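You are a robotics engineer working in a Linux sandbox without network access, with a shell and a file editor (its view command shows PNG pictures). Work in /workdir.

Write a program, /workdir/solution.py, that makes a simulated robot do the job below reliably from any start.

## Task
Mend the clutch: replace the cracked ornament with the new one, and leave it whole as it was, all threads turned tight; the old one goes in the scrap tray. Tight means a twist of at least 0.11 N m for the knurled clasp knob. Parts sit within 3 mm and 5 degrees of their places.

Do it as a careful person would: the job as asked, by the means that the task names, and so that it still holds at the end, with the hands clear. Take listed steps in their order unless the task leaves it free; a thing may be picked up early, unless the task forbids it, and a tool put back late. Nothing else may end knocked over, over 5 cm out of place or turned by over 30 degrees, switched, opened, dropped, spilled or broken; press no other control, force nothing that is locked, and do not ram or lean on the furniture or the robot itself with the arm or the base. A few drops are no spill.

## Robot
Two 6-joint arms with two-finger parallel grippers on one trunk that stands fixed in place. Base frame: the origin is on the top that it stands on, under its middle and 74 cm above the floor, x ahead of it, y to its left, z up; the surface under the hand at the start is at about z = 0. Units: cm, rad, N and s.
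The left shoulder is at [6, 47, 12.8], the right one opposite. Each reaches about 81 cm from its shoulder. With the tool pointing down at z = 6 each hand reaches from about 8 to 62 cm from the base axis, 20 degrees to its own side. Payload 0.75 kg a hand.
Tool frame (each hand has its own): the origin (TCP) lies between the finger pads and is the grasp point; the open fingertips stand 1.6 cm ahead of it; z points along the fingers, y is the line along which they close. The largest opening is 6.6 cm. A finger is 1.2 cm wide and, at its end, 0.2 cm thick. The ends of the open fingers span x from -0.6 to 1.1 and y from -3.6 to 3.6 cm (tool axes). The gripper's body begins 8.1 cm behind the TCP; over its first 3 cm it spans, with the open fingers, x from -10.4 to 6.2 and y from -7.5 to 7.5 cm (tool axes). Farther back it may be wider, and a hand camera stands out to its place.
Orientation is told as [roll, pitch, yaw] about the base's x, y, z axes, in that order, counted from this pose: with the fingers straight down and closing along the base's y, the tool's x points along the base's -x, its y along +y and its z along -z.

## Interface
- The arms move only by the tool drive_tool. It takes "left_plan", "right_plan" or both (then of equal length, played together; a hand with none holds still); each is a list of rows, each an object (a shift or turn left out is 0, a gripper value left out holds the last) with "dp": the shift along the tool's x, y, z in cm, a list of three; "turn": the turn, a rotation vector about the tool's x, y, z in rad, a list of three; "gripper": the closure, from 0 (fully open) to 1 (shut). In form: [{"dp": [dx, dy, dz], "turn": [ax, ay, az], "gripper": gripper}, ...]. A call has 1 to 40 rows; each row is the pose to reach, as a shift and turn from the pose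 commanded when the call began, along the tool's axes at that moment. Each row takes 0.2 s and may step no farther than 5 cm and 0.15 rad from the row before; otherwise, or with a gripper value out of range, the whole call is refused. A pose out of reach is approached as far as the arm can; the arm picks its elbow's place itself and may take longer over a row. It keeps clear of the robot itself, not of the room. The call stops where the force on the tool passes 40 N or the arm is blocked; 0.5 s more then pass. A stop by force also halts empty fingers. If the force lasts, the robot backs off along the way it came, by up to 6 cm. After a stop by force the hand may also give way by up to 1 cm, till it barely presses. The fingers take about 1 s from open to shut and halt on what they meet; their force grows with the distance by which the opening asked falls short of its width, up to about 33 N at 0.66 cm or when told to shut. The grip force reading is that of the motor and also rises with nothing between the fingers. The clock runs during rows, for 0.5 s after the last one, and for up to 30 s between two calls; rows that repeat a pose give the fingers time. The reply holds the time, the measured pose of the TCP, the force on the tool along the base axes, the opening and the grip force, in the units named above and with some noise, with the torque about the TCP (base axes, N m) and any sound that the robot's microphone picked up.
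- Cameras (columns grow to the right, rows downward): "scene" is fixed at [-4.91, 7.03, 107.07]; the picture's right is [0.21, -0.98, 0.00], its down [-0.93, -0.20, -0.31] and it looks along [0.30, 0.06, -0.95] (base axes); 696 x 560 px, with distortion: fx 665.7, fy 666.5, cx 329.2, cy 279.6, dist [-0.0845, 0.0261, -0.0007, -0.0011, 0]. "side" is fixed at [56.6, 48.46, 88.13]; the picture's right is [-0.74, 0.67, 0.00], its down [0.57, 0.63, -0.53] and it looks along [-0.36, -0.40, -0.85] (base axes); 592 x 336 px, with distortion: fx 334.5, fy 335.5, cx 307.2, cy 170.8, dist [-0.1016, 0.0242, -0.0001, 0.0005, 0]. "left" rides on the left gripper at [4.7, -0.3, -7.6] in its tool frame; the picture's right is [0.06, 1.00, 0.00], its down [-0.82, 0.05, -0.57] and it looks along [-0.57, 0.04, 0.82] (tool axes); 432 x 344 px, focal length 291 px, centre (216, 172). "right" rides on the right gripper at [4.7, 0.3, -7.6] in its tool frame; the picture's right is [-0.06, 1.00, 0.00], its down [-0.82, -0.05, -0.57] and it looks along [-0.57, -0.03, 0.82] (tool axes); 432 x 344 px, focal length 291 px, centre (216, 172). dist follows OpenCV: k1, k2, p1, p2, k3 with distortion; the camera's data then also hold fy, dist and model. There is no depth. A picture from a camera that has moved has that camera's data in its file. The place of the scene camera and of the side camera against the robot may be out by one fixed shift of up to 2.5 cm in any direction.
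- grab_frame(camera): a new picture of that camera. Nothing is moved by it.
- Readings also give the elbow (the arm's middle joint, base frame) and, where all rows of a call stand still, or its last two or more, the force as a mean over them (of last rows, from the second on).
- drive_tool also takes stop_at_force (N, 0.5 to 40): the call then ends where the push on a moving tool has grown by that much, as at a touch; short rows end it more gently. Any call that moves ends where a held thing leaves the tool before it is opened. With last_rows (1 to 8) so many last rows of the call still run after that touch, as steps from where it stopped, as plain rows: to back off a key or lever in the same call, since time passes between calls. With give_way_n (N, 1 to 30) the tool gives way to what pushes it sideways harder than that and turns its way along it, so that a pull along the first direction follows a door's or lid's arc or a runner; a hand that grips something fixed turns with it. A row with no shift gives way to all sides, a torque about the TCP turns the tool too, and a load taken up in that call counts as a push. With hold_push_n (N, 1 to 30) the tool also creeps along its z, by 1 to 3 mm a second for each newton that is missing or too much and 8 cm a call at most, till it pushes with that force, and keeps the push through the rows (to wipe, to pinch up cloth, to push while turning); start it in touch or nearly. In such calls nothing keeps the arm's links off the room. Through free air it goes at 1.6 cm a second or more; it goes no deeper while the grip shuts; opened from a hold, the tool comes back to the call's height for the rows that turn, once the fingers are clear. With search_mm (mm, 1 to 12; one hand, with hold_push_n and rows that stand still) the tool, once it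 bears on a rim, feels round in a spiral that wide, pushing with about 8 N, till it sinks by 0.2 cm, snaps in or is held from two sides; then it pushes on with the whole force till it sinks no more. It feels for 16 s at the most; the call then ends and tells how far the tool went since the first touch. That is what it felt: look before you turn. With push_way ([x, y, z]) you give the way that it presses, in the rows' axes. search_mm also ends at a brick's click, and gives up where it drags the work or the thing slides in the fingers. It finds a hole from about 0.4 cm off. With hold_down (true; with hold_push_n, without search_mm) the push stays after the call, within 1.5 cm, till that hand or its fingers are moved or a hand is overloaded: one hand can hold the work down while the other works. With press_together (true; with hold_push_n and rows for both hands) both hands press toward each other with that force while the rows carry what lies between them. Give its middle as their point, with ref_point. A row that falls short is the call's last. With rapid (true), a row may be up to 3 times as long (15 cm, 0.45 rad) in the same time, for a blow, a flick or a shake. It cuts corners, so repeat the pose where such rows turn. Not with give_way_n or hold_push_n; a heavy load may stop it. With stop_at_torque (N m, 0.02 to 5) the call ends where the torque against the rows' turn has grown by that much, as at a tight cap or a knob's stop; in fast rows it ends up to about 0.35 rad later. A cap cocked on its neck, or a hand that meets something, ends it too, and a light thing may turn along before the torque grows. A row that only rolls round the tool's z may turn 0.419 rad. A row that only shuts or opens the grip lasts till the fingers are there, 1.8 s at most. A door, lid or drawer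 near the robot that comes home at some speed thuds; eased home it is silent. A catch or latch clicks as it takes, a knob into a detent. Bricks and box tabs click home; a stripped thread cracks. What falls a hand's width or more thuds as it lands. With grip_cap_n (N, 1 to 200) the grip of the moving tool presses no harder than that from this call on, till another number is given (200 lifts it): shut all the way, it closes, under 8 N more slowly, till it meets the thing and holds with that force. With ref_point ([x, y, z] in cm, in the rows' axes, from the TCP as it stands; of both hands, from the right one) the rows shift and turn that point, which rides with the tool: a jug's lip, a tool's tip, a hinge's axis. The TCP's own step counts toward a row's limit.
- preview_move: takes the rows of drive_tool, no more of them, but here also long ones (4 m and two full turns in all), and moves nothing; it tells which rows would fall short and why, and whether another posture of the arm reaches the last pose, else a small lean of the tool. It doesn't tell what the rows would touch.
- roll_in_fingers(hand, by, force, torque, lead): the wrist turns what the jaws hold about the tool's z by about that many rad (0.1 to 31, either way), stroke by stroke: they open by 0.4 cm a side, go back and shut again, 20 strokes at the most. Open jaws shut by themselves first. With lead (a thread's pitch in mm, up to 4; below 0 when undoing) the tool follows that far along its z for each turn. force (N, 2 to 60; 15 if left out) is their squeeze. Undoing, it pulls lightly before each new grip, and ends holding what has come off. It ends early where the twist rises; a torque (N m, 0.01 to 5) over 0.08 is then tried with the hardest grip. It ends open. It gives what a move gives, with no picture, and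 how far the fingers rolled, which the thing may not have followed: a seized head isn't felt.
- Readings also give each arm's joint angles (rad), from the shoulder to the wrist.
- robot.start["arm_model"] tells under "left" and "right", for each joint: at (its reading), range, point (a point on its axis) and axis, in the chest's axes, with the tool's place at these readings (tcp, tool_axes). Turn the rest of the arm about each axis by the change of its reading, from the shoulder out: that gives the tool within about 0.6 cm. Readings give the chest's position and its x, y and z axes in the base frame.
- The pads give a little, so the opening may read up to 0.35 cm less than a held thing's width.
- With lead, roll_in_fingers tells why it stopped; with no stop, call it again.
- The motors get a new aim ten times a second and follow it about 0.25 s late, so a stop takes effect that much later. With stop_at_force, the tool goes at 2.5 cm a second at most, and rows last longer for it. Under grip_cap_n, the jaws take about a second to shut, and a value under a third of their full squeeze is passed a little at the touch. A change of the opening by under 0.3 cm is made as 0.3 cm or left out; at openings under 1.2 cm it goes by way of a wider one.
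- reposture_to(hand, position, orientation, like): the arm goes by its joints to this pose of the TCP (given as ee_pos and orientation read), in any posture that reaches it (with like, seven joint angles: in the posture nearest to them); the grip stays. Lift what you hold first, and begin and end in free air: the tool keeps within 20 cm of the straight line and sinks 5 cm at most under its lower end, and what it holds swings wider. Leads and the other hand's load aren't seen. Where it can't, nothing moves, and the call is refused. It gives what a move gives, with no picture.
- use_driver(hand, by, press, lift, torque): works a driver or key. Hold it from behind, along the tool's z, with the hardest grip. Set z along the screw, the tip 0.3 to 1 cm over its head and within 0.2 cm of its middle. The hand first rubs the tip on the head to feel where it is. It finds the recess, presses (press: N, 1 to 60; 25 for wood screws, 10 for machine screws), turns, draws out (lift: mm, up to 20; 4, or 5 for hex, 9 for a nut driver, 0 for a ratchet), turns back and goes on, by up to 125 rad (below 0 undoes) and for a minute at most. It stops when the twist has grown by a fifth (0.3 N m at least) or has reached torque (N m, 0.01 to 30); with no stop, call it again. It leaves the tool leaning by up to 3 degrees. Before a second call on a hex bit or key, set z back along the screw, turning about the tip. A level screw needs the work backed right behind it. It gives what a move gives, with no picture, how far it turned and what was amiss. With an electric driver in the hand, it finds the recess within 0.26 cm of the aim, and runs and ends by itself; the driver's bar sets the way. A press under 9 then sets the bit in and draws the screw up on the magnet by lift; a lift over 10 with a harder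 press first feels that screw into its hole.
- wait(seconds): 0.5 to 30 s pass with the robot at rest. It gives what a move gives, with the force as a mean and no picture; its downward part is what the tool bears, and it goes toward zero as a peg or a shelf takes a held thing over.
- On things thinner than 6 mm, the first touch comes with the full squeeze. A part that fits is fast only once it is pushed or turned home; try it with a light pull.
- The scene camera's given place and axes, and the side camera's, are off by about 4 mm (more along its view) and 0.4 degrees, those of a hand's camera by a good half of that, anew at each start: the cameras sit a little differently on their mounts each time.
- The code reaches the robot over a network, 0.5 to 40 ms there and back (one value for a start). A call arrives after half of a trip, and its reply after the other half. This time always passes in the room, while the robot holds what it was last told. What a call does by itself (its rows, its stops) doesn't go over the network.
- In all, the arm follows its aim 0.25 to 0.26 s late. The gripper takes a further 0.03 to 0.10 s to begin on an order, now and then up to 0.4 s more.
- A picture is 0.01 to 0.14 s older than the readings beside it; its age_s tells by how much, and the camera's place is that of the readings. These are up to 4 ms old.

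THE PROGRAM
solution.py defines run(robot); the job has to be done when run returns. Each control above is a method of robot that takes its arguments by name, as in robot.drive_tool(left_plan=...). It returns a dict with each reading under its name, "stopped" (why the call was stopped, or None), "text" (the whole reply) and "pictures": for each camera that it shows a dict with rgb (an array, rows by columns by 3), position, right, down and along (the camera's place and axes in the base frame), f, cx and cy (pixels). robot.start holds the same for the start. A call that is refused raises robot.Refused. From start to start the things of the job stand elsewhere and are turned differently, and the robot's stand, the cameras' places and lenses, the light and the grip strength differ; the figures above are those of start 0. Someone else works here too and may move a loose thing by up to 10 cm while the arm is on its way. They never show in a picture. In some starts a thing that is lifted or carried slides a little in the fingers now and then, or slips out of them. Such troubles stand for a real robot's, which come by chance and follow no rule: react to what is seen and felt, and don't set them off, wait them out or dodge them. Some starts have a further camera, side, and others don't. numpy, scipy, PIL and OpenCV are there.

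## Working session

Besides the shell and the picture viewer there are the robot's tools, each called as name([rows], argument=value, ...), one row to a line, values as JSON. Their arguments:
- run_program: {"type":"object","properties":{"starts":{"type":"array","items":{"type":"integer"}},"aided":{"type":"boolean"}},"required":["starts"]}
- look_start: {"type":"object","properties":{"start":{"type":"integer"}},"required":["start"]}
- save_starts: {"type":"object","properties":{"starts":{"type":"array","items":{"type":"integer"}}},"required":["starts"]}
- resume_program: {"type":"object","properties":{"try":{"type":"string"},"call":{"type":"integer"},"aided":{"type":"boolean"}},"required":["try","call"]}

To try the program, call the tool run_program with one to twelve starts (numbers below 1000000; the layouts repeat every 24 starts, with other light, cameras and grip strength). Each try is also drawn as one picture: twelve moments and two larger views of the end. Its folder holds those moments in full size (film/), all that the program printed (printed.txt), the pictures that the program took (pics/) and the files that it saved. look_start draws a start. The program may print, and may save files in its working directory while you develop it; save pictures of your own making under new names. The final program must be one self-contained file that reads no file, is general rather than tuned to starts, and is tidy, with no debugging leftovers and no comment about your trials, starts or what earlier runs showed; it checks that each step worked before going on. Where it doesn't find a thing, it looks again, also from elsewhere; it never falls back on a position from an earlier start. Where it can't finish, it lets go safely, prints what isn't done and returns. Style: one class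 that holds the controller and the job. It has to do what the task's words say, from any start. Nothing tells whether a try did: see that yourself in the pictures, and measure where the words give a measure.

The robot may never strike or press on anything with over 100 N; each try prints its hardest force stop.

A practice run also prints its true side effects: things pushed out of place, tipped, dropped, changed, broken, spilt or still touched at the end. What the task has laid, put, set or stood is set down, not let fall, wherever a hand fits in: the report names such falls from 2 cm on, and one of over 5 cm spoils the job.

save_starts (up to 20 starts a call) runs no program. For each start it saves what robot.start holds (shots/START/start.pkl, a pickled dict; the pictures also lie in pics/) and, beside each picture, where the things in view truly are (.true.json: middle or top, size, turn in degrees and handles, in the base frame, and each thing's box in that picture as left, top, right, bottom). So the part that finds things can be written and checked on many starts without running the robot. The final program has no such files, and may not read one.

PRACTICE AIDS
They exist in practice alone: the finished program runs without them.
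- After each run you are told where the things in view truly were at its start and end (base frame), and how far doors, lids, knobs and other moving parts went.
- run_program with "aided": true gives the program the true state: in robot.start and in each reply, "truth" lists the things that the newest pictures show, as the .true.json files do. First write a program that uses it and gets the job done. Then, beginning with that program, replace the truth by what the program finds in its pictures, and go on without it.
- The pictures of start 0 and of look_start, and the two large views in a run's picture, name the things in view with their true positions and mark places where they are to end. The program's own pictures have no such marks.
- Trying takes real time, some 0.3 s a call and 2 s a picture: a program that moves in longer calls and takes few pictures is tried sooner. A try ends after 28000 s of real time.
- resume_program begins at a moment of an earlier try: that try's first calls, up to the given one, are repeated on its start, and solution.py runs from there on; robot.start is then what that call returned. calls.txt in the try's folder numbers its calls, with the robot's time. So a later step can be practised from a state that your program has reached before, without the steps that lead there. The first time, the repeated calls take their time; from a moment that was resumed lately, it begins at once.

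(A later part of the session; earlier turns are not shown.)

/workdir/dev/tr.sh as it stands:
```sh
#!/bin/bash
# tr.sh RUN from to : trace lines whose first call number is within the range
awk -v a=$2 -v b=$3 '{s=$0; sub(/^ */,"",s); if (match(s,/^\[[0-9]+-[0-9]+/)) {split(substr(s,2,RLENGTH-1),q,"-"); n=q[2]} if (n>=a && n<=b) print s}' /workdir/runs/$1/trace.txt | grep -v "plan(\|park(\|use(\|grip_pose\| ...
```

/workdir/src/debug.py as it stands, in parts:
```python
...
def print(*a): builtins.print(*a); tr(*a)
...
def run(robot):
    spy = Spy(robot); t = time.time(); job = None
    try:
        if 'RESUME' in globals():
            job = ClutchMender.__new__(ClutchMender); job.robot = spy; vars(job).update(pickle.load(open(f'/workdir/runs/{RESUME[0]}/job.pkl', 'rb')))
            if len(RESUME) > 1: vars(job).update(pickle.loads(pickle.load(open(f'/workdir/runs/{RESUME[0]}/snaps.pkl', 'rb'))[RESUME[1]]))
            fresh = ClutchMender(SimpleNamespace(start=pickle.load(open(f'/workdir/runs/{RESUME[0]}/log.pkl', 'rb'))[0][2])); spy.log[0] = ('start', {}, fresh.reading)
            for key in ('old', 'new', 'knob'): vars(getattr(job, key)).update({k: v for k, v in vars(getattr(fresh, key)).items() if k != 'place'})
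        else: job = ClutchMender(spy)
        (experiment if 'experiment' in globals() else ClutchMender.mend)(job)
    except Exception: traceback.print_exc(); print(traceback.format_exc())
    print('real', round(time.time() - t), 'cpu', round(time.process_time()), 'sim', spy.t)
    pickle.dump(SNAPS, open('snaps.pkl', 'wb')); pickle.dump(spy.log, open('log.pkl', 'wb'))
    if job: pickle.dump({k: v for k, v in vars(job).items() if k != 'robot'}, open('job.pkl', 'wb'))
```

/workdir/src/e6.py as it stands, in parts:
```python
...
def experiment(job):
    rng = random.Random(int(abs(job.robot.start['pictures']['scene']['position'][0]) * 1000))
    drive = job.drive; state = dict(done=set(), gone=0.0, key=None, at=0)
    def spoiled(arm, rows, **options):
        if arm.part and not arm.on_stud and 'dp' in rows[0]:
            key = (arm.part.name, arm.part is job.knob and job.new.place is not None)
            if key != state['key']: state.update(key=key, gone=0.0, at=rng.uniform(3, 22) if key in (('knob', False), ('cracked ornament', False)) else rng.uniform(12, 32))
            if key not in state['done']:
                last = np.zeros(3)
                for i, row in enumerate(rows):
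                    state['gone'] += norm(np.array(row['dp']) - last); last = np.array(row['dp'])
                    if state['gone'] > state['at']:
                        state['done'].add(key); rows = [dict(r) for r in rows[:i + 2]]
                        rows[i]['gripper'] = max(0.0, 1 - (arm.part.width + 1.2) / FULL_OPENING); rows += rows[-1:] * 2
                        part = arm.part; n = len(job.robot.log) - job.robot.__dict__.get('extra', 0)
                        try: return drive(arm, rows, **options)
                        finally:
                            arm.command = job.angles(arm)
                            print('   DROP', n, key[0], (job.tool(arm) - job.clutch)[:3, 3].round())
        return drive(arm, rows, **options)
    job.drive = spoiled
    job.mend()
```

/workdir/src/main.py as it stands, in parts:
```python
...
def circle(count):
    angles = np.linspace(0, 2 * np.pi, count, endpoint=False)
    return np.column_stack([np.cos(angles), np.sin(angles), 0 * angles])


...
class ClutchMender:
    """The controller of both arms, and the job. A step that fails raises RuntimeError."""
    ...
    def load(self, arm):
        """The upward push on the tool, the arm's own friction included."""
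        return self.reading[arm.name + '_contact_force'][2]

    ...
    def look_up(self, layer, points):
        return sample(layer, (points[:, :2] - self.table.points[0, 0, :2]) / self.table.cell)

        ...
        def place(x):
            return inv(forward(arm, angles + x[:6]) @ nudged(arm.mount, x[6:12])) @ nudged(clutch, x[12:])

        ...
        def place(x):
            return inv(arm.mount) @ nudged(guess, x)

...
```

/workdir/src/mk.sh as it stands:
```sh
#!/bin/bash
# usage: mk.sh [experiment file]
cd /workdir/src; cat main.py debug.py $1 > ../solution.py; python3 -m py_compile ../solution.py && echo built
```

run_program(starts=[95,96,97,98,99,100,101,102,103,104], aided=true)

```text
start 95: the program crashed; ended at 0 s after 0 calls; force stops 0; side effects: none; picture: runs/032_start95/film.png
truly, at the start (base frame, cm): ornament middle [40.5, -1.1, 1.0], turned -132.0 degrees; knurled clasp knob middle [29.0, 0.0, 15.1], turned -90.0 degrees; cracked ornament middle [29.0, 0.0, 13.1], turned -90.0 degrees; scrap tray top [31.4, 30.8, 0.4], turned -72.0 degrees; box clutch middle [29.0, 0.0, 8.0], turned -90.0 degrees; scrap tray middle [31.4, 30.8, 1.3], turned -72.0 degrees; leaflet middle [65.1, 11.2, 13.3], turned -100.0 degrees
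truly, at the end (base frame, cm): ornament middle [40.5, -1.1, 1.0], turned -132.0 degrees; knurled clasp knob middle [29.0, 0.0, 15.1], turned -90.0 degrees; cracked ornament middle [29.0, 0.0, 13.1], turned -90.0 degrees; scrap tray top [31.4, 30.8, 0.4], turned -72.0 degrees; box clutch middle [29.0, 0.0, 8.0], turned -90.0 degrees; scrap tray middle [31.4, 30.8, 1.3], turned -72.0 degrees; leaflet middle [65.1, 11.2, 13.3], turned -100.0 degrees
Traceback (most recent call last):
  File "solution.py", line 1517, in run
    (experiment if 'experiment' in globals() else ClutchMender.mend)(job)
    ~~~~~~~~~~~~~~~~~~~~~~~~~~~~~~~~~~~~~~~~~~~~~~~~~~~~~~~~~~~~~~~~^^^^^
  File "solution.py", line 1547, in experiment
    job.mend()
    ~~~~~~~~^^
  File "solution.py", line 1482, in w
    if depth[0] <= 4 and n - 1 not in SNAPS: SNAPS[n - 1] = pickle.dumps({k: v for k, v in vars(self).items() if k not in ('robot', 'table')} | {'reading': {k: v for k, v in self.reading.items() if k != 'pictures'}})
                                                            ~~~~~~~~~~~~^^^^^^^^^^^^^^^^^^^^^^^^^^^^^^^^^^^^^^^^^^^^^^^^^^^^^^^^^^^^^^^^^^^^^^^^^^^^^^^^^^^^^^^^^^^^^^^^^^^^^^^^^^^^^^^^^^^^^^^^^^^^^^^^^^^^^^^^^^^^^^^^
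AttributeError: Can't get local object 'experiment.<locals>.spoiled'
Traceback (most recent call last):
  File "solution.py", line 1517, in run
    (experiment if 'experiment' in globals() else ClutchMender.mend)(job)
    ~~~~~~~~~~~~~~~~~~~~~~~~~~~~~~~~~~~~~~~~~~~~~~~~~~~~~~~~~~~~~~~~^^^^^
  File "solution.py", line 1547, in experiment
    job.mend()
    ~~~~~~~~^^
  File "solution.py", line 1482, in w
    if depth[0] <= 4 and n - 1 not in SNAPS: SNAPS[n - 1] = pickle.dumps({k: v for k, v in vars(self).items() if k not in ('robot', 'table')} | {'reading': {k: v for k, v in self.reading.items() if k != 'pictures'}})
                                                            ~~~~~~~~~~~~^^^^^^^^^^^^^^^^^^^^^^^^^^^^^^^^^^^^^^^^^^^^^^^^^^^^^^^^^^^^^^^^^^^^^^^^^^^^^^^^^^^^^^^^^^^^^^^^^^^^^^^^^^^^^^^^^^^^^^^^^^^^^^^^^^^^^^^^^^^^^^^^
AttributeError: Can't get local object 'experiment.<locals>.spoiled'

real 0 cpu 0 sim 0
Traceback (most recent call last):
  File "solution.py", line 1521, in run
    if job: pickle.dump({k: v for k, v in vars(job).items() if k != 'robot'}, open('job.pkl', 'wb'))
            ~~~~~~~~~~~^^^^^^^^^^^^^^^^^^^^^^^^^^^^^^^^^^^^^^^^^^^^^^^^^^^^^^^^^^^^^^^^^^^^^^^^^^^^^
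AttributeError: Can't get local object 'experiment.<locals>.spoiled'

start 96: the program crashed; ended at 0 s after 0 calls; force stops 0; side effects: none; picture: runs/032_start96/film.png
truly, at the start (base frame, cm): ornament middle [36.8, -8.2, 1.0], turned -28.0 degrees; knurled clasp knob middle [19.0, 10.0, 15.1], turned -90.0 degrees; cracked ornament middle [19.0, 10.0, 13.1], turned -90.0 degrees; scrap tray top [30.2, 29.9, 0.4], turned -72.0 degrees; scrap tray middle [30.2, 29.9, 1.3], turned -72.0 degrees; box clutch middle [19.0, 10.0, 8.0], turned -90.0 degrees; leaflet middle [61.6, 14.7, 13.3], turned -95.0 degrees
truly, at the end (base frame, cm): ornament middle [36.8, -8.2, 1.0], turned -28.0 degrees; knurled clasp knob middle [19.0, 10.0, 15.1], turned -90.0 degrees; cracked ornament middle [19.0, 10.0, 13.1], turned -90.0 degrees; scrap tray top [30.2, 29.9, 0.4], turned -72.0 degrees; scrap tray middle [30.2, 29.9, 1.3], turned -72.0 degrees; box clutch middle [19.0, 10.0, 8.0], turned -90.0 degrees; leaflet middle [61.6, 14.7, 13.3], turned -95.0 degrees
Traceback (most recent call last):
  File "solution.py", line 1517, in run
    (experiment if 'experiment' in globals() else ClutchMender.mend)(job)
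    ~~~~~~~~~~~~~~~~~~~~~~~~~~~~~~~~~~~~~~~~~~~~~~~~~~~~~~~~~~~~~~~~^^^^^
  File "solution.py", line 1547, in experiment
    job.mend()
    ~~~~~~~~^^
  File "solution.py", line 1482, in w
    if depth[0] <= 4 and n - 1 not in SNAPS: SNAPS[n - 1] = pickle.dumps({k: v for k, v in vars(self).items() if k not in ('robot', 'table')} | {'reading': {k: v for k, v in self.reading.items() if k != 'pictures'}})
                                                            ~~~~~~~~~~~~^^^^^^^^^^^^^^^^^^^^^^^^^^^^^^^^^^^^^^^^^^^^^^^^^^^^^^^^^^^^^^^^^^^^^^^^^^^^^^^^^^^^^^^^^^^^^^^^^^^^^^^^^^^^^^^^^^^^^^^^^^^^^^^^^^^^^^^^^^^^^^^^
AttributeError: Can't get local object 'experiment.<locals>.spoiled'
Traceback (most recent call last):
  File "solution.py", line 1517, in run
    (experiment if 'experiment' in globals() else ClutchMender.mend)(job)
    ~~~~~~~~~~~~~~~~~~~~~~~~~~~~~~~~~~~~~~~~~~~~~~~~~~~~~~~~~~~~~~~~^^^^^
  File "solution.py", line 1547, in experiment
    job.mend()
    ~~~~~~~~^^
  File "solution.py", line 1482, in w
    if depth[0] <= 4 and n - 1 not in SNAPS: SNAPS[n - 1] = pickle.dumps({k: v for k, v in vars(self).items() if k not in ('robot', 'table')} | {'reading': {k: v for k, v in self.reading.items() if k != 'pictures'}})
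                                                            ~~~~~~~~~~~~^^^^^^^^^^^^^^^^^^^^^^^^^^^^^^^^^^^^^^^^^^^^^^^^^^^^^^^^^^^^^^^^^^^^^^^^^^^^^^^^^^^^^^^^^^^^^^^^^^^^^^^^^^^^^^^^^^^^^^^^^^^^^^^^^^^^^^^^^^^^^^^^
AttributeError: Can't get local object 'experiment.<locals>.spoiled'

real 0 cpu 1 sim 0
Traceback (most recent call last):
  File "solution.py", line 1521, in run
    if job: pickle.dump({k: v for k, v in vars(job).items() if k != 'robot'}, open('job.pkl', 'wb'))
            ~~~~~~~~~~~^^^^^^^^^^^^^^^^^^^^^^^^^^^^^^^^^^^^^^^^^^^^^^^^^^^^^^^^^^^^^^^^^^^^^^^^^^^^^
AttributeError: Can't get local object 'experiment.<locals>.spoiled'

start 97: the program crashed; ended at 0 s after 0 calls; force stops 0; side effects: none; picture: runs/032_start97/film.png
truly, at the start (base frame, cm): ornament middle [25.2, -13.5, 1.0], turned -37.0 degrees; knurled clasp knob middle [14.0, 5.0, 15.1], turned -90.0 degrees; cracked ornament middle [14.0, 5.0, 13.1], turned -90.0 degrees; scrap tray top [22.6, 26.1, 0.4], turned -96.0 degrees; leaflet middle [47.4, 16.2, 13.3], turned -76.0 degrees; scrap tray middle [22.6, 26.1, 1.3], turned -96.0 degrees; ribbon reel middle [60.8, 50.0, 1.3], turned -40.0 degrees; repair ticket middle [50.4, -28.0, 3.1], turned -90.0 degrees; thread spool middle [62.0, 61.0, 2.8], turned -90.0 degrees
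truly, at the end (base frame, cm): ornament middle [25.2, -13.5, 1.0], turned -37.0 degrees; knurled clasp knob middle [14.0, 5.0, 15.1], turned -90.0 degrees; cracked ornament middle [14.0, 5.0, 13.1], turned -90.0 degrees; scrap tray top [22.6, 26.1, 0.4], turned -96.0 degrees; leaflet middle [47.4, 16.2, 13.3], turned -76.0 degrees; scrap tray middle [22.6, 26.1, 1.3], turned -96.0 degrees; ribbon reel middle [60.8, 50.0, 1.3], turned -40.0 degrees; repair ticket middle [50.4, -28.0, 3.1], turned -90.0 degrees; thread spool middle [62.0, 61.0, 2.8], turned -90.0 degrees
Traceback (most recent call last):
  File "solution.py", line 1517, in run
    (experiment if 'experiment' in globals() else ClutchMender.mend)(job)
    ~~~~~~~~~~~~~~~~~~~~~~~~~~~~~~~~~~~~~~~~~~~~~~~~~~~~~~~~~~~~~~~~^^^^^
  File "solution.py", line 1547, in experiment
    job.mend()
    ~~~~~~~~^^
  File "solution.py", line 1482, in w
    if depth[0] <= 4 and n - 1 not in SNAPS: SNAPS[n - 1] = pickle.dumps({k: v for k, v in vars(self).items() if k not in ('robot', 'table')} | {'reading': {k: v for k, v in self.reading.items() if k != 'pictures'}})
                                                            ~~~~~~~~~~~~^^^^^^^^^^^^^^^^^^^^^^^^^^^^^^^^^^^^^^^^^^^^^^^^^^^^^^^^^^^^^^^^^^^^^^^^^^^^^^^^^^^^^^^^^^^^^^^^^^^^^^^^^^^^^^^^^^^^^^^^^^^^^^^^^^^^^^^^^^^^^^^^
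AttributeError: Can't get local object 'experiment.<locals>.spoiled'
Traceback (most recent call last):
  File "solution.py", line 1517, in run
    (experiment if 'experiment' in globals() else ClutchMender.mend)(job)
    ~~~~~~~~~~~~~~~~~~~~~~~~~~~~~~~~~~~~~~~~~~~~~~~~~~~~~~~~~~~~~~~~^^^^^
  File "solution.py", line 1547, in experiment
    job.mend()
    ~~~~~~~~^^
  File "solution.py", line 1482, in w
    if depth[0] <= 4 and n - 1 not in SNAPS: SNAPS[n - 1] = pickle.dumps({k: v for k, v in vars(self).items() if k not in ('robot', 'table')} | {'reading': {k: v for k, v in self.reading.items() if k != 'pictures'}})
                                                            ~~~~~~~~~~~~^^^^^^^^^^^^^^^^^^^^^^^^^^^^^^^^^^^^^^^^^^^^^^^^^^^^^^^^^^^^^^^^^^^^^^^^^^^^^^^^^^^^^^^^^^^^^^^^^^^^^^^^^^^^^^^^^^^^^^^^^^^^^^^^^^^^^^^^^^^^^^^^
AttributeError: Can't get local object 'experiment.<locals>.spoiled'

real 0 cpu 0 sim 0
Traceback (most recent call last):
  File "solution.py", line 1521, in run
    if job: pickle.dump({k: v for k, v in vars(job).items() if k != 'robot'}, open('job.pkl', 'wb'))
            ~~~~~~~~~~~^^^^^^^^^^^^^^^^^^^^^^^^^^^^^^^^^^^^^^^^^^^^^^^^^^^^^^^^^^^^^^^^^^^^^^^^^^^^^
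AttributeError: Can't get local object 'experiment.<locals>.spoiled'

start 98: the program crashed; ended at 0 s after 0 calls; force stops 0; side effects: none; picture: runs/032_start98/film.png
truly, at the start (base frame, cm): ornament middle [40.6, -8.0, 1.0], turned 121.0 degrees; knurled clasp knob middle [29.0, 0.0, 15.1], turned -90.0 degrees; cracked ornament middle [29.0, 0.0, 13.1], turned -90.0 degrees; scrap tray top [28.4, 34.4, 0.4], turned -128.0 degrees; box clutch middle [29.0, 0.0, 8.0], turned -90.0 degrees; scrap tray middle [28.4, 34.4, 1.3], turned -128.0 degrees; leaflet middle [60.1, -3.4, 13.3], turned -75.0 degrees
truly, at the end (base frame, cm): ornament middle [40.6, -8.0, 1.0], turned 121.0 degrees; knurled clasp knob middle [29.0, 0.0, 15.1], turned -90.0 degrees; cracked ornament middle [29.0, 0.0, 13.1], turned -90.0 degrees; scrap tray top [28.4, 34.4, 0.4], turned -128.0 degrees; box clutch middle [29.0, 0.0, 8.0], turned -90.0 degrees; scrap tray middle [28.4, 34.4, 1.3], turned -128.0 degrees; leaflet middle [60.1, -3.4, 13.3], turned -75.0 degrees
Traceback (most recent call last):
  File "solution.py", line 1517, in run
    (experiment if 'experiment' in globals() else ClutchMender.mend)(job)
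    ~~~~~~~~~~~~~~~~~~~~~~~~~~~~~~~~~~~~~~~~~~~~~~~~~~~~~~~~~~~~~~~~^^^^^
  File "solution.py", line 1547, in experiment
    job.mend()
    ~~~~~~~~^^
  File "solution.py", line 1482, in w
    if depth[0] <= 4 and n - 1 not in SNAPS: SNAPS[n - 1] = pickle.dumps({k: v for k, v in vars(self).items() if k not in ('robot', 'table')} | {'reading': {k: v for k, v in self.reading.items() if k != 'pictures'}})
                                                            ~~~~~~~~~~~~^^^^^^^^^^^^^^^^^^^^^^^^^^^^^^^^^^^^^^^^^^^^^^^^^^^^^^^^^^^^^^^^^^^^^^^^^^^^^^^^^^^^^^^^^^^^^^^^^^^^^^^^^^^^^^^^^^^^^^^^^^^^^^^^^^^^^^^^^^^^^^^^
AttributeError: Can't get local object 'experiment.<locals>.spoiled'
Traceback (most recent call last):
  File "solution.py", line 1517, in run
    (experiment if 'experiment' in globals() else ClutchMender.mend)(job)
    ~~~~~~~~~~~~~~~~~~~~~~~~~~~~~~~~~~~~~~~~~~~~~~~~~~~~~~~~~~~~~~~~^^^^^
  File "solution.py", line 1547, in experiment
    job.mend()
    ~~~~~~~~^^
  File "solution.py", line 1482, in w
    if depth[0] <= 4 and n - 1 not in SNAPS: SNAPS[n - 1] = pickle.dumps({k: v for k, v in vars(self).items() if k not in ('robot', 'table')} | {'reading': {k: v for k, v in self.reading.items() if k != 'pictures'}})
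                                                            ~~~~~~~~~~~~^^^^^^^^^^^^^^^^^^^^^^^^^^^^^^^^^^^^^^^^^^^^^^^^^^^^^^^^^^^^^^^^^^^^^^^^^^^^^^^^^^^^^^^^^^^^^^^^^^^^^^^^^^^^^^^^^^^^^^^^^^^^^^^^^^^^^^^^^^^^^^^^
AttributeError: Can't get local object 'experiment.<locals>.spoiled'

real 0 cpu 1 sim 0
Traceback (most recent call last):
  File "solution.py", line 1521, in run
    if job: pickle.dump({k: v for k, v in vars(job).items() if k != 'robot'}, open('job.pkl', 'wb'))
            ~~~~~~~~~~~^^^^^^^^^^^^^^^^^^^^^^^^^^^^^^^^^^^^^^^^^^^^^^^^^^^^^^^^^^^^^^^^^^^^^^^^^^^^^
AttributeError: Can't get local object 'experiment.<locals>.spoiled'

start 99: the program crashed; ended at 0 s after 0 calls; force stops 0; side effects: none; picture: runs/032_start99/film.png
truly, at the start (base frame, cm): ornament middle [38.7, 0.4, 1.0], turned -6.0 degrees; knurled clasp knob middle [29.0, 5.0, 15.1], turned -90.0 degrees; cracked ornament middle [29.0, 5.0, 13.1], turned -90.0 degrees; scrap tray top [22.2, 28.2, 0.4], turned -68.0 degrees; scrap tray middle [22.2, 28.2, 1.3], turned -68.0 degrees; box clutch middle [29.0, 5.0, 8.0], turned -90.0 degrees; leaflet middle [61.2, 11.7, 13.3], turned -98.0 degrees
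truly, at the end (base frame, cm): ornament middle [38.7, 0.4, 1.0], turned -6.0 degrees; knurled clasp knob middle [29.0, 5.0, 15.1], turned -90.0 degrees; cracked ornament middle [29.0, 5.0, 13.1], turned -90.0 degrees; scrap tray top [22.2, 28.2, 0.4], turned -68.0 degrees; scrap tray middle [22.2, 28.2, 1.3], turned -68.0 degrees; box clutch middle [29.0, 5.0, 8.0], turned -90.0 degrees; leaflet middle [61.2, 11.7, 13.3], turned -98.0 degrees
Traceback (most recent call last):
  File "solution.py", line 1517, in run
    (experiment if 'experiment' in globals() else ClutchMender.mend)(job)
    ~~~~~~~~~~~~~~~~~~~~~~~~~~~~~~~~~~~~~~~~~~~~~~~~~~~~~~~~~~~~~~~~^^^^^
  File "solution.py", line 1547, in experiment
    job.mend()
    ~~~~~~~~^^
  File "solution.py", line 1482, in w
    if depth[0] <= 4 and n - 1 not in SNAPS: SNAPS[n - 1] = pickle.dumps({k: v for k, v in vars(self).items() if k not in ('robot', 'table')} | {'reading': {k: v for k, v in self.reading.items() if k != 'pictures'}})
                                                            ~~~~~~~~~~~~^^^^^^^^^^^^^^^^^^^^^^^^^^^^^^^^^^^^^^^^^^^^^^^^^^^^^^^^^^^^^^^^^^^^^^^^^^^^^^^^^^^^^^^^^^^^^^^^^^^^^^^^^^^^^^^^^^^^^^^^^^^^^^^^^^^^^^^^^^^^^^^^
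AttributeError: Can't get local object 'experiment.<locals>.spoiled'
Traceback (most recent call last):
  File "solution.py", line 1517, in run
    (experiment if 'experiment' in globals() else ClutchMender.mend)(job)
    ~~~~~~~~~~~~~~~~~~~~~~~~~~~~~~~~~~~~~~~~~~~~~~~~~~~~~~~~~~~~~~~~^^^^^
  File "solution.py", line 1547, in experiment
    job.mend()
    ~~~~~~~~^^
  File "solution.py", line 1482, in w
    if depth[0] <= 4 and n - 1 not in SNAPS: SNAPS[n - 1] = pickle.dumps({k: v for k, v in vars(self).items() if k not in ('robot', 'table')} | {'reading': {k: v for k, v in self.reading.items() if k != 'pictures'}})
                                                            ~~~~~~~~~~~~^^^^^^^^^^^^^^^^^^^^^^^^^^^^^^^^^^^^^^^^^^^^^^^^^^^^^^^^^^^^^^^^^^^^^^^^^^^^^^^^^^^^^^^^^^^^^^^^^^^^^^^^^^^^^^^^^^^^^^^^^^^^^^^^^^^^^^^^^^^^^^^^
AttributeError: Can't get local object 'experiment.<locals>.spoiled'

real 0 cpu 1 sim 0
Traceback (most recent call last):
  File "solution.py", line 1521, in run
    if job: pickle.dump({k: v for k, v in vars(job).items() if k != 'robot'}, open('job.pkl', 'wb'))
            ~~~~~~~~~~~^^^^^^^^^^^^^^^^^^^^^^^^^^^^^^^^^^^^^^^^^^^^^^^^^^^^^^^^^^^^^^^^^^^^^^^^^^^^^
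AttributeError: Can't get local object 'experiment.<locals>.spoiled'

start 100: the program crashed; ended at 0 s after 0 calls; force stops 0; side effects: none; picture: runs/032_start100/film.png
truly, at the start (base frame, cm): ornament middle [43.3, -4.9, 1.0], turned -160.0 degrees; knurled clasp knob middle [24.0, 5.0, 15.1], turned -90.0 degrees; cracked ornament middle [24.0, 5.0, 13.1], turned -90.0 degrees; scrap tray top [35.0, 27.1, 0.4], turned -70.0 degrees; box clutch middle [24.0, 5.0, 8.0], turned -90.0 degrees; scrap tray middle [35.0, 27.1, 1.3], turned -70.0 degrees; leaflet middle [64.4, 10.0, 13.3], turned -95.0 degrees
truly, at the end (base frame, cm): ornament middle [43.3, -4.9, 1.0], turned -160.0 degrees; knurled clasp knob middle [24.0, 5.0, 15.1], turned -90.0 degrees; cracked ornament middle [24.0, 5.0, 13.1], turned -90.0 degrees; scrap tray top [35.0, 27.1, 0.4], turned -70.0 degrees; box clutch middle [24.0, 5.0, 8.0], turned -90.0 degrees; scrap tray middle [35.0, 27.1, 1.3], turned -70.0 degrees; leaflet middle [64.4, 10.0, 13.3], turned -95.0 degrees
Traceback (most recent call last):
  File "solution.py", line 1517, in run
    (experiment if 'experiment' in globals() else ClutchMender.mend)(job)
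    ~~~~~~~~~~~~~~~~~~~~~~~~~~~~~~~~~~~~~~~~~~~~~~~~~~~~~~~~~~~~~~~~^^^^^
  File "solution.py", line 1547, in experiment
    job.mend()
    ~~~~~~~~^^
  File "solution.py", line 1482, in w
    if depth[0] <= 4 and n - 1 not in SNAPS: SNAPS[n - 1] = pickle.dumps({k: v for k, v in vars(self).items() if k not in ('robot', 'table')} | {'reading': {k: v for k, v in self.reading.items() if k != 'pictures'}})
                                                            ~~~~~~~~~~~~^^^^^^^^^^^^^^^^^^^^^^^^^^^^^^^^^^^^^^^^^^^^^^^^^^^^^^^^^^^^^^^^^^^^^^^^^^^^^^^^^^^^^^^^^^^^^^^^^^^^^^^^^^^^^^^^^^^^^^^^^^^^^^^^^^^^^^^^^^^^^^^^
AttributeError: Can't get local object 'experiment.<locals>.spoiled'
Traceback (most recent call last):
  File "solution.py", line 1517, in run
    (experiment if 'experiment' in globals() else ClutchMender.mend)(job)
    ~~~~~~~~~~~~~~~~~~~~~~~~~~~~~~~~~~~~~~~~~~~~~~~~~~~~~~~~~~~~~~~~^^^^^
  File "solution.py", line 1547, in experiment
    job.mend()
    ~~~~~~~~^^
  File "solution.py", line 1482, in w
    if depth[0] <= 4 and n - 1 not in SNAPS: SNAPS[n - 1] = pickle.dumps({k: v for k, v in vars(self).items() if k not in ('robot', 'table')} | {'reading': {k: v for k, v in self.reading.items() if k != 'pictures'}})
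                                                            ~~~~~~~~~~~~^^^^^^^^^^^^^^^^^^^^^^^^^^^^^^^^^^^^^^^^^^^^^^^^^^^^^^^^^^^^^^^^^^^^^^^^^^^^^^^^^^^^^^^^^^^^^^^^^^^^^^^^^^^^^^^^^^^^^^^^^^^^^^^^^^^^^^^^^^^^^^^^
AttributeError: Can't get local object 'experiment.<locals>.spoiled'

real 0 cpu 1 sim 0
Traceback (most recent call last):
  File "solution.py", line 1521, in run
    if job: pickle.dump({k: v for k, v in vars(job).items() if k != 'robot'}, open('job.pkl', 'wb'))
            ~~~~~~~~~~~^^^^^^^^^^^^^^^^^^^^^^^^^^^^^^^^^^^^^^^^^^^^^^^^^^^^^^^^^^^^^^^^^^^^^^^^^^^^^
AttributeError: Can't get local object 'experiment.<locals>.spoiled'

start 101: the program crashed; ended at 0 s after 0 calls; force stops 0; side effects: none; picture: runs/032_start101/film.png
truly, at the start (base frame, cm): ornament middle [27.6, -13.5, 1.0], turned -17.0 degrees; knurled clasp knob middle [24.0, 5.0, 15.1], turned -90.0 degrees; cracked ornament middle [24.0, 5.0, 13.1], turned -90.0 degrees; scrap tray top [23.8, 33.3, 0.4], turned -110.0 degrees; box clutch middle [24.0, 5.0, 8.0], turned -90.0 degrees; scrap tray middle [23.8, 33.3, 1.3], turned -110.0 degrees; leaflet middle [63.5, 8.7, 13.3], turned -97.0 degrees
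truly, at the end (base frame, cm): ornament middle [27.6, -13.5, 1.0], turned -17.0 degrees; knurled clasp knob middle [24.0, 5.0, 15.1], turned -90.0 degrees; cracked ornament middle [24.0, 5.0, 13.1], turned -90.0 degrees; scrap tray top [23.8, 33.3, 0.4], turned -110.0 degrees; box clutch middle [24.0, 5.0, 8.0], turned -90.0 degrees; scrap tray middle [23.8, 33.3, 1.3], turned -110.0 degrees; leaflet middle [63.5, 8.7, 13.3], turned -97.0 degrees
Traceback (most recent call last):
  File "solution.py", line 1517, in run
    (experiment if 'experiment' in globals() else ClutchMender.mend)(job)
    ~~~~~~~~~~~~~~~~~~~~~~~~~~~~~~~~~~~~~~~~~~~~~~~~~~~~~~~~~~~~~~~~^^^^^
  File "solution.py", line 1547, in experiment
    job.mend()
    ~~~~~~~~^^
  File "solution.py", line 1482, in w
    if depth[0] <= 4 and n - 1 not in SNAPS: SNAPS[n - 1] = pickle.dumps({k: v for k, v in vars(self).items() if k not in ('robot', 'table')} | {'reading': {k: v for k, v in self.reading.items() if k != 'pictures'}})
                                                            ~~~~~~~~~~~~^^^^^^^^^^^^^^^^^^^^^^^^^^^^^^^^^^^^^^^^^^^^^^^^^^^^^^^^^^^^^^^^^^^^^^^^^^^^^^^^^^^^^^^^^^^^^^^^^^^^^^^^^^^^^^^^^^^^^^^^^^^^^^^^^^^^^^^^^^^^^^^^
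AttributeError: Can't get local object 'experiment.<locals>.spoiled'
Traceback (most recent call last):
  File "solution.py", line 1517, in run
    (experiment if 'experiment' in globals() else ClutchMender.mend)(job)
    ~~~~~~~~~~~~~~~~~~~~~~~~~~~~~~~~~~~~~~~~~~~~~~~~~~~~~~~~~~~~~~~~^^^^^
  File "solution.py", line 1547, in experiment
    job.mend()
    ~~~~~~~~^^
  File "solution.py", line 1482, in w
    if depth[0] <= 4 and n - 1 not in SNAPS: SNAPS[n - 1] = pickle.dumps({k: v for k, v in vars(self).items() if k not in ('robot', 'table')} | {'reading': {k: v for k, v in self.reading.items() if k != 'pictures'}})
                                                            ~~~~~~~~~~~~^^^^^^^^^^^^^^^^^^^^^^^^^^^^^^^^^^^^^^^^^^^^^^^^^^^^^^^^^^^^^^^^^^^^^^^^^^^^^^^^^^^^^^^^^^^^^^^^^^^^^^^^^^^^^^^^^^^^^^^^^^^^^^^^^^^^^^^^^^^^^^^^
AttributeError: Can't get local object 'experiment.<locals>.spoiled'

real 0 cpu 0 sim 0
Traceback (most recent call last):
  File "solution.py", line 1521, in run
    if job: pickle.dump({k: v for k, v in vars(job).items() if k != 'robot'}, open('job.pkl', 'wb'))
            ~~~~~~~~~~~^^^^^^^^^^^^^^^^^^^^^^^^^^^^^^^^^^^^^^^^^^^^^^^^^^^^^^^^^^^^^^^^^^^^^^^^^^^^^
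AttributeError: Can't get local object 'experiment.<locals>.spoiled'

start 102: the program crashed; ended at 0 s after 0 calls; force stops 0; side effects: none; picture: runs/032_start102/film.png
truly, at the start (base frame, cm): ornament middle [16.6, -20.5, 1.0], turned 36.0 degrees; knurled clasp knob middle [24.0, 0.0, 15.1], turned -90.0 degrees; cracked ornament middle [24.0, 0.0, 13.1], turned -90.0 degrees; scrap tray top [17.6, 25.8, 0.4], turned -79.0 degrees; box clutch middle [24.0, 0.0, 8.0], turned -90.0 degrees; scrap tray middle [17.6, 25.8, 1.3], turned -79.0 degrees; leaflet middle [67.1, 0.7, 13.3], turned -93.0 degrees
truly, at the end (base frame, cm): ornament middle [16.6, -20.5, 1.0], turned 36.0 degrees; knurled clasp knob middle [24.0, 0.0, 15.1], turned -90.0 degrees; cracked ornament middle [24.0, 0.0, 13.1], turned -90.0 degrees; scrap tray top [17.6, 25.8, 0.4], turned -79.0 degrees; box clutch middle [24.0, 0.0, 8.0], turned -90.0 degrees; scrap tray middle [17.6, 25.8, 1.3], turned -79.0 degrees; leaflet middle [67.1, 0.7, 13.3], turned -93.0 degrees
Traceback (most recent call last):
  File "solution.py", line 1517, in run
    (experiment if 'experiment' in globals() else ClutchMender.mend)(job)
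    ~~~~~~~~~~~~~~~~~~~~~~~~~~~~~~~~~~~~~~~~~~~~~~~~~~~~~~~~~~~~~~~~^^^^^
  File "solution.py", line 1547, in experiment
    job.mend()
    ~~~~~~~~^^
  File "solution.py", line 1482, in w
    if depth[0] <= 4 and n - 1 not in SNAPS: SNAPS[n - 1] = pickle.dumps({k: v for k, v in vars(self).items() if k not in ('robot', 'table')} | {'reading': {k: v for k, v in self.reading.items() if k != 'pictures'}})
                                                            ~~~~~~~~~~~~^^^^^^^^^^^^^^^^^^^^^^^^^^^^^^^^^^^^^^^^^^^^^^^^^^^^^^^^^^^^^^^^^^^^^^^^^^^^^^^^^^^^^^^^^^^^^^^^^^^^^^^^^^^^^^^^^^^^^^^^^^^^^^^^^^^^^^^^^^^^^^^^
AttributeError: Can't get local object 'experiment.<locals>.spoiled'
Traceback (most recent call last):
  File "solution.py", line 1517, in run
    (experiment if 'experiment' in globals() else ClutchMender.mend)(job)
    ~~~~~~~~~~~~~~~~~~~~~~~~~~~~~~~~~~~~~~~~~~~~~~~~~~~~~~~~~~~~~~~~^^^^^
  File "solution.py", line 1547, in experiment
    job.mend()
    ~~~~~~~~^^
  File "solution.py", line 1482, in w
    if depth[0] <= 4 and n - 1 not in SNAPS: SNAPS[n - 1] = pickle.dumps({k: v for k, v in vars(self).items() if k not in ('robot', 'table')} | {'reading': {k: v for k, v in self.reading.items() if k != 'pictures'}})
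                                                            ~~~~~~~~~~~~^^^^^^^^^^^^^^^^^^^^^^^^^^^^^^^^^^^^^^^^^^^^^^^^^^^^^^^^^^^^^^^^^^^^^^^^^^^^^^^^^^^^^^^^^^^^^^^^^^^^^^^^^^^^^^^^^^^^^^^^^^^^^^^^^^^^^^^^^^^^^^^^
AttributeError: Can't get local object 'experiment.<locals>.spoiled'

real 0 cpu 1 sim 0
Traceback (most recent call last):
  File "solution.py", line 1521, in run
    if job: pickle.dump({k: v for k, v in vars(job).items() if k != 'robot'}, open('job.pkl', 'wb'))
            ~~~~~~~~~~~^^^^^^^^^^^^^^^^^^^^^^^^^^^^^^^^^^^^^^^^^^^^^^^^^^^^^^^^^^^^^^^^^^^^^^^^^^^^^
AttributeError: Can't get local object 'experiment.<locals>.spoiled'

start 103: the program crashed; ended at 0 s after 0 calls; force stops 0; side effects: none; picture: runs/032_start103/film.png
truly, at the start (base frame, cm): ornament middle [27.1, 11.7, 1.0], turned -75.0 degrees; knurled clasp knob middle [11.0, 10.0, 15.1], turned 90.0 degrees; cracked ornament middle [11.0, 10.0, 13.1], turned 90.0 degrees; scrap tray top [19.7, -13.3, 0.4], turned 90.0 degrees; box clutch middle [11.0, 10.0, 8.0], turned 90.0 degrees
truly, at the end (base frame, cm): ornament middle [27.1, 11.7, 1.0], turned -75.0 degrees; knurled clasp knob middle [11.0, 10.0, 15.1], turned 90.0 degrees; cracked ornament middle [11.0, 10.0, 13.1], turned 90.0 degrees; scrap tray top [19.7, -13.3, 0.4], turned 90.0 degrees; box clutch middle [11.0, 10.0, 8.0], turned 90.0 degrees
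Traceback (most recent call last):
  File "solution.py", line 1517, in run
    (experiment if 'experiment' in globals() else ClutchMender.mend)(job)
    ~~~~~~~~~~~~~~~~~~~~~~~~~~~~~~~~~~~~~~~~~~~~~~~~~~~~~~~~~~~~~~~~^^^^^
  File "solution.py", line 1547, in experiment
    job.mend()
    ~~~~~~~~^^
  File "solution.py", line 1482, in w
    if depth[0] <= 4 and n - 1 not in SNAPS: SNAPS[n - 1] = pickle.dumps({k: v for k, v in vars(self).items() if k not in ('robot', 'table')} | {'reading': {k: v for k, v in self.reading.items() if k != 'pictures'}})
                                                            ~~~~~~~~~~~~^^^^^^^^^^^^^^^^^^^^^^^^^^^^^^^^^^^^^^^^^^^^^^^^^^^^^^^^^^^^^^^^^^^^^^^^^^^^^^^^^^^^^^^^^^^^^^^^^^^^^^^^^^^^^^^^^^^^^^^^^^^^^^^^^^^^^^^^^^^^^^^^
AttributeError: Can't get local object 'experiment.<locals>.spoiled'
Traceback (most recent call last):
  File "solution.py", line 1517, in run
    (experiment if 'experiment' in globals() else ClutchMender.mend)(job)
    ~~~~~~~~~~~~~~~~~~~~~~~~~~~~~~~~~~~~~~~~~~~~~~~~~~~~~~~~~~~~~~~~^^^^^
  File "solution.py", line 1547, in experiment
    job.mend()
    ~~~~~~~~^^
  File "solution.py", line 1482, in w
    if depth[0] <= 4 and n - 1 not in SNAPS: SNAPS[n - 1] = pickle.dumps({k: v for k, v in vars(self).items() if k not in ('robot', 'table')} | {'reading': {k: v for k, v in self.reading.items() if k != 'pictures'}})
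                                                            ~~~~~~~~~~~~^^^^^^^^^^^^^^^^^^^^^^^^^^^^^^^^^^^^^^^^^^^^^^^^^^^^^^^^^^^^^^^^^^^^^^^^^^^^^^^^^^^^^^^^^^^^^^^^^^^^^^^^^^^^^^^^^^^^^^^^^^^^^^^^^^^^^^^^^^^^^^^^
AttributeError: Can't get local object 'experiment.<locals>.spoiled'

real 0 cpu 0 sim 0
Traceback (most recent call last):
  File "solution.py", line 1521, in run
    if job: pickle.dump({k: v for k, v in vars(job).items() if k != 'robot'}, open('job.pkl', 'wb'))
            ~~~~~~~~~~~^^^^^^^^^^^^^^^^^^^^^^^^^^^^^^^^^^^^^^^^^^^^^^^^^^^^^^^^^^^^^^^^^^^^^^^^^^^^^
AttributeError: Can't get local object 'experiment.<locals>.spoiled'

start 104: the program crashed; ended at 0 s after 0 calls; force stops 0; side effects: none; picture: runs/032_start104/film.png
truly, at the start (base frame, cm): ornament middle [20.5, -18.1, 1.0], turned 101.0 degrees; knurled clasp knob middle [29.0, -5.0, 15.1], turned -90.0 degrees; cracked ornament middle [29.0, -5.0, 13.1], turned -90.0 degrees; scrap tray top [40.9, 22.8, 0.4], turned -60.0 degrees; box clutch middle [29.0, -5.0, 8.0], turned -90.0 degrees; scrap tray middle [40.9, 22.8, 1.3], turned -60.0 degrees
truly, at the end (base frame, cm): ornament middle [20.5, -18.1, 1.0], turned 101.0 degrees; knurled clasp knob middle [29.0, -5.0, 15.1], turned -90.0 degrees; cracked ornament middle [29.0, -5.0, 13.1], turned -90.0 degrees; scrap tray top [40.9, 22.8, 0.4], turned -60.0 degrees; box clutch middle [29.0, -5.0, 8.0], turned -90.0 degrees; scrap tray middle [40.9, 22.8, 1.3], turned -60.0 degrees
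Traceback (most recent call last):
  File "solution.py", line 1517, in run
    (experiment if 'experiment' in globals() else ClutchMender.mend)(job)
    ~~~~~~~~~~~~~~~~~~~~~~~~~~~~~~~~~~~~~~~~~~~~~~~~~~~~~~~~~~~~~~~~^^^^^
  File "solution.py", line 1547, in experiment
    job.mend()
    ~~~~~~~~^^
  File "solution.py", line 1482, in w
    if depth[0] <= 4 and n - 1 not in SNAPS: SNAPS[n - 1] = pickle.dumps({k: v for k, v in vars(self).items() if k not in ('robot', 'table')} | {'reading': {k: v for k, v in self.reading.items() if k != 'pictures'}})
                                                            ~~~~~~~~~~~~^^^^^^^^^^^^^^^^^^^^^^^^^^^^^^^^^^^^^^^^^^^^^^^^^^^^^^^^^^^^^^^^^^^^^^^^^^^^^^^^^^^^^^^^^^^^^^^^^^^^^^^^^^^^^^^^^^^^^^^^^^^^^^^^^^^^^^^^^^^^^^^^
AttributeError: Can't get local object 'experiment.<locals>.spoiled'
Traceback (most recent call last):
  File "solution.py", line 1517, in run
    (experiment if 'experiment' in globals() else ClutchMender.mend)(job)
    ~~~~~~~~~~~~~~~~~~~~~~~~~~~~~~~~~~~~~~~~~~~~~~~~~~~~~~~~~~~~~~~~^^^^^
  File "solution.py", line 1547, in experiment
    job.mend()
    ~~~~~~~~^^
  File "solution.py", line 1482, in w
    if depth[0] <= 4 and n - 1 not in SNAPS: SNAPS[n - 1] = pickle.dumps({k: v for k, v in vars(self).items() if k not in ('robot', 'table')} | {'reading': {k: v for k, v in self.reading.items() if k != 'pictures'}})
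                                                            ~~~~~~~~~~~~^^^^^^^^^^^^^^^^^^^^^^^^^^^^^^^^^^^^^^^^^^^^^^^^^^^^^^^^^^^^^^^^^^^^^^^^^^^^^^^^^^^^^^^^^^^^^^^^^^^^^^^^^^^^^^^^^^^^^^^^^^^^^^^^^^^^^^^^^^^^^^^^
AttributeError: Can't get local object 'experiment.<locals>.spoiled'

real 0 cpu 0 sim 0
Traceback (most recent call last):
  File "solution.py", line 1521, in run
    if job: pickle.dump({k: v for k, v in vars(job).items() if k != 'robot'}, open('job.pkl', 'wb'))
            ~~~~~~~~~~~^^^^^^^^^^^^^^^^^^^^^^^^^^^^^^^^^^^^^^^^^^^^^^^^^^^^^^^^^^^^^^^^^^^^^^^^^^^^^
AttributeError: Can't get local object 'experiment.<locals>.spoiled'
```

```bash
cd /workdir; sed -i 's/    job.drive = spoiled/    ClutchMender.drive = lambda self, *a, **k: spoiled(*a, **k)/' src/e6.py; sed -i 's/    except Exception: traceback.print_exc(); print(traceback.format_exc())/    except Exception: tr(traceback.format_exc()); builtins.print("CRASH", traceback.format_exc()[-400:])/' src/debug.py; src/mk.sh e6.py; cp src/main.py src/main_v8.py
```

```text
built
```

run_program(starts=[95], aided=true)

```text
start 95: the program ran to its end; ended at 453 s after 315 calls; force stops 0; side effects: clasp stone old was dropped, not set down; picture: runs/033_start95/film.png
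truly, at the start (base frame, cm): ornament middle [40.5, -1.1, 1.0], turned -132.0 degrees; knurled clasp knob middle [29.0, 0.0, 15.1], turned -90.0 degrees; cracked ornament middle [29.0, 0.0, 13.1], turned -90.0 degrees; scrap tray top [31.4, 30.8, 0.4], turned -72.0 degrees; box clutch middle [29.0, 0.0, 8.0], turned -90.0 degrees; scrap tray middle [31.4, 30.8, 1.3], turned -72.0 degrees; leaflet middle [65.1, 11.2, 13.3], turned -100.0 degrees
truly, at the end (base frame, cm): ornament middle [50.0, -9.1, 1.0], turned 166.0 degrees; knurled clasp knob middle [23.0, 13.0, 1.0], turned 92.0 degrees; cracked ornament middle [34.8, 30.0, 1.4], turned 111.0 degrees; scrap tray top [31.5, 30.8, 0.4], turned -72.0 degrees; scrap tray middle [31.5, 30.8, 1.3], turned -72.0 degrees
      !! 111 drive_tool None [('heard', 'thud')]
   DROP 111 knob [-11.  -3.   3.]
Could not take the knob off: the knob slipped out of the fingers.
      !! 150 drive_tool None [('heard', 'thud')]
   DROP 150 cracked ornament [ 1. 13.  8.]
Could not put the cracked ornament in the tray: the cracked ornament slipped out of the fingers.
      !! 199 drive_tool None [('heard', 'thud')]
   DROP 199 new ornament [ 8. -1.  9.]
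Could not fit the new ornament: the new ornament slipped out of the fingers.
Could not fit the new ornament: no arm can take the new ornament there.
Could not fit the new ornament: no arm can take the new ornament there.
Could not fit the new ornament: no arm can take the new ornament there.
Could not fit the new ornament: no arm can take the new ornament there.
Could not fit the new ornament: no arm can take the new ornament there.
Could not fit the new ornament: no arm can take the new ornament there.
Could not fit the new ornament: no arm can take the new ornament there.
Could not fit the new ornament: no arm can take the new ornament there.
Could not fit the new ornament: no arm can take the new ornament there.
Not done: fit the new ornament; screw the knob on tight.
real 399 cpu 67 sim 453.2
```

```bash
cd /workdir; ls runs/033_start95/pics/*scene.png | tail -1; cat > dev/g1.py <<'E'
import sys,pickle,warnings; warnings.simplefilter('ignore')
sys.path.insert(0,'/workdir/src')
from main import *
import glob
run=sys.argv[1]
job=ClutchMender.__new__(ClutchMender); vars(job).update(pickle.load(open(f'/workdir/runs/{run}/job.pkl','rb')))
im=cv2.imread(sorted(glob.glob(f'/workdir/runs/{run}/pics/*scene.png'))[-1])
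t=job.table; m=np.dstack([np.clip(t.room*30,0,255),np.clip(t.from_paper*20,0,255),(t.from_paper==0)*255.0]).astype(np.uint8)
for p in (job.new,job.knob,job.old):
    if p.place is not None:
        print(p.name,p.place, job.look_up(t.from_paper,p.place[None])); c=((p.place[:2]-t.points[0,0,:2])/t.cell).astype(int); cv2.circle(m,tuple(map(int,c)),10,(255,255,255),2)
m=cv2.resize(m.transpose(1,0,2)[::-1,::-1],(560,560)); cv2.imwrite('/tmp/m.png',np.hstack([cv2.resize(im,(696,560)),m]))
print(job.skew,[ (a.name,a.offsets.round(3),a.floor) for a in job.arms])
E
python3 dev/g1.py 033_start95; dev/tr.sh 033_start95 199 225 200
```

```text
runs/033_start95/pics/349_scene.png
new ornament [48.5453012 -9.8446988  1.       ] [3.0825763]
knob [21.71307692 12.08076923  1.        ] [29.338749]
cracked ornament [33.70036145 29.14409639  1.        ] [22.574965]
[-0.35555562 -1.26501114  0.        ] [('left', array([ 0.008, -0.01 ,  0.005,  0.069,  0.014,  0.121]), np.float64(0.3235532976349571)), ('right', array([ 0.   , -0.009,  0.004,  0.008, -0.019,  0.084]), np.float64(0.5371276029476277))]
[198-199 t256] offer(right,-0.09,0) -> RAISED
[163-199 t256] fit_new_ornament(False) -> RAISED
Could not fit the new ornament: the new ornament slipped out of the fingers.
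[200-202 t261] let_go()
[206-205 t266] watch_clutch(right,..,True) -> True hits 117 share 0.99 clutch T[29.27 -0.23 12.48]z[-0.2 -0.1]
[208-207 t269] watch_clutch(right,..,True) -> True hits 102 share 0.91 clutch T[29.31 -0.23 12.49]z[-1.1  0.5]
[203-207 t269] height_on_stud(right,new ornament) hits 3 share 0.11
[208-210 t274] search(new ornament,1.00,[37.83 -0.84  0.  ],..) -> [48.55 -9.85  1.  ]
[208-210 t274] find(new ornament)
[211-210 t274] fetch(new ornament,[29.29 -0.23 13.49],[left,right]) -> RAISED
[203-210 t274] fit_new_ornament(True) -> RAISED
Could not fit the new ornament: no arm can take the new ornament there.
[211-212 t279] let_go()
[216-215 t283] watch_clutch(right,..,True) -> True hits 115 share 0.98 clutch T[29.34 -0.27 12.34]z[-0.3 -0. ]
[218-217 t286] watch_clutch(right,..,True) -> True hits 106 share 0.92 clutch T[29.31 -0.24 12.48]z[-1.2  0.4]
[213-217 t286] height_on_stud(right,new ornament) hits 2 share 0.07
[218-220 t291] search(new ornament,1.00,[48.55 -9.85  1.  ],..) -> [48.55 -9.85  1.  ]
[218-220 t291] find(new ornament)
[221-220 t291] fetch(new ornament,[29.29 -0.23 13.48],[left,right]) -> RAISED
[213-220 t291] fit_new_ornament(True) -> RAISED
Could not fit the new ornament: no arm can take the new ornament there.
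[221-222 t296] let_go()
```

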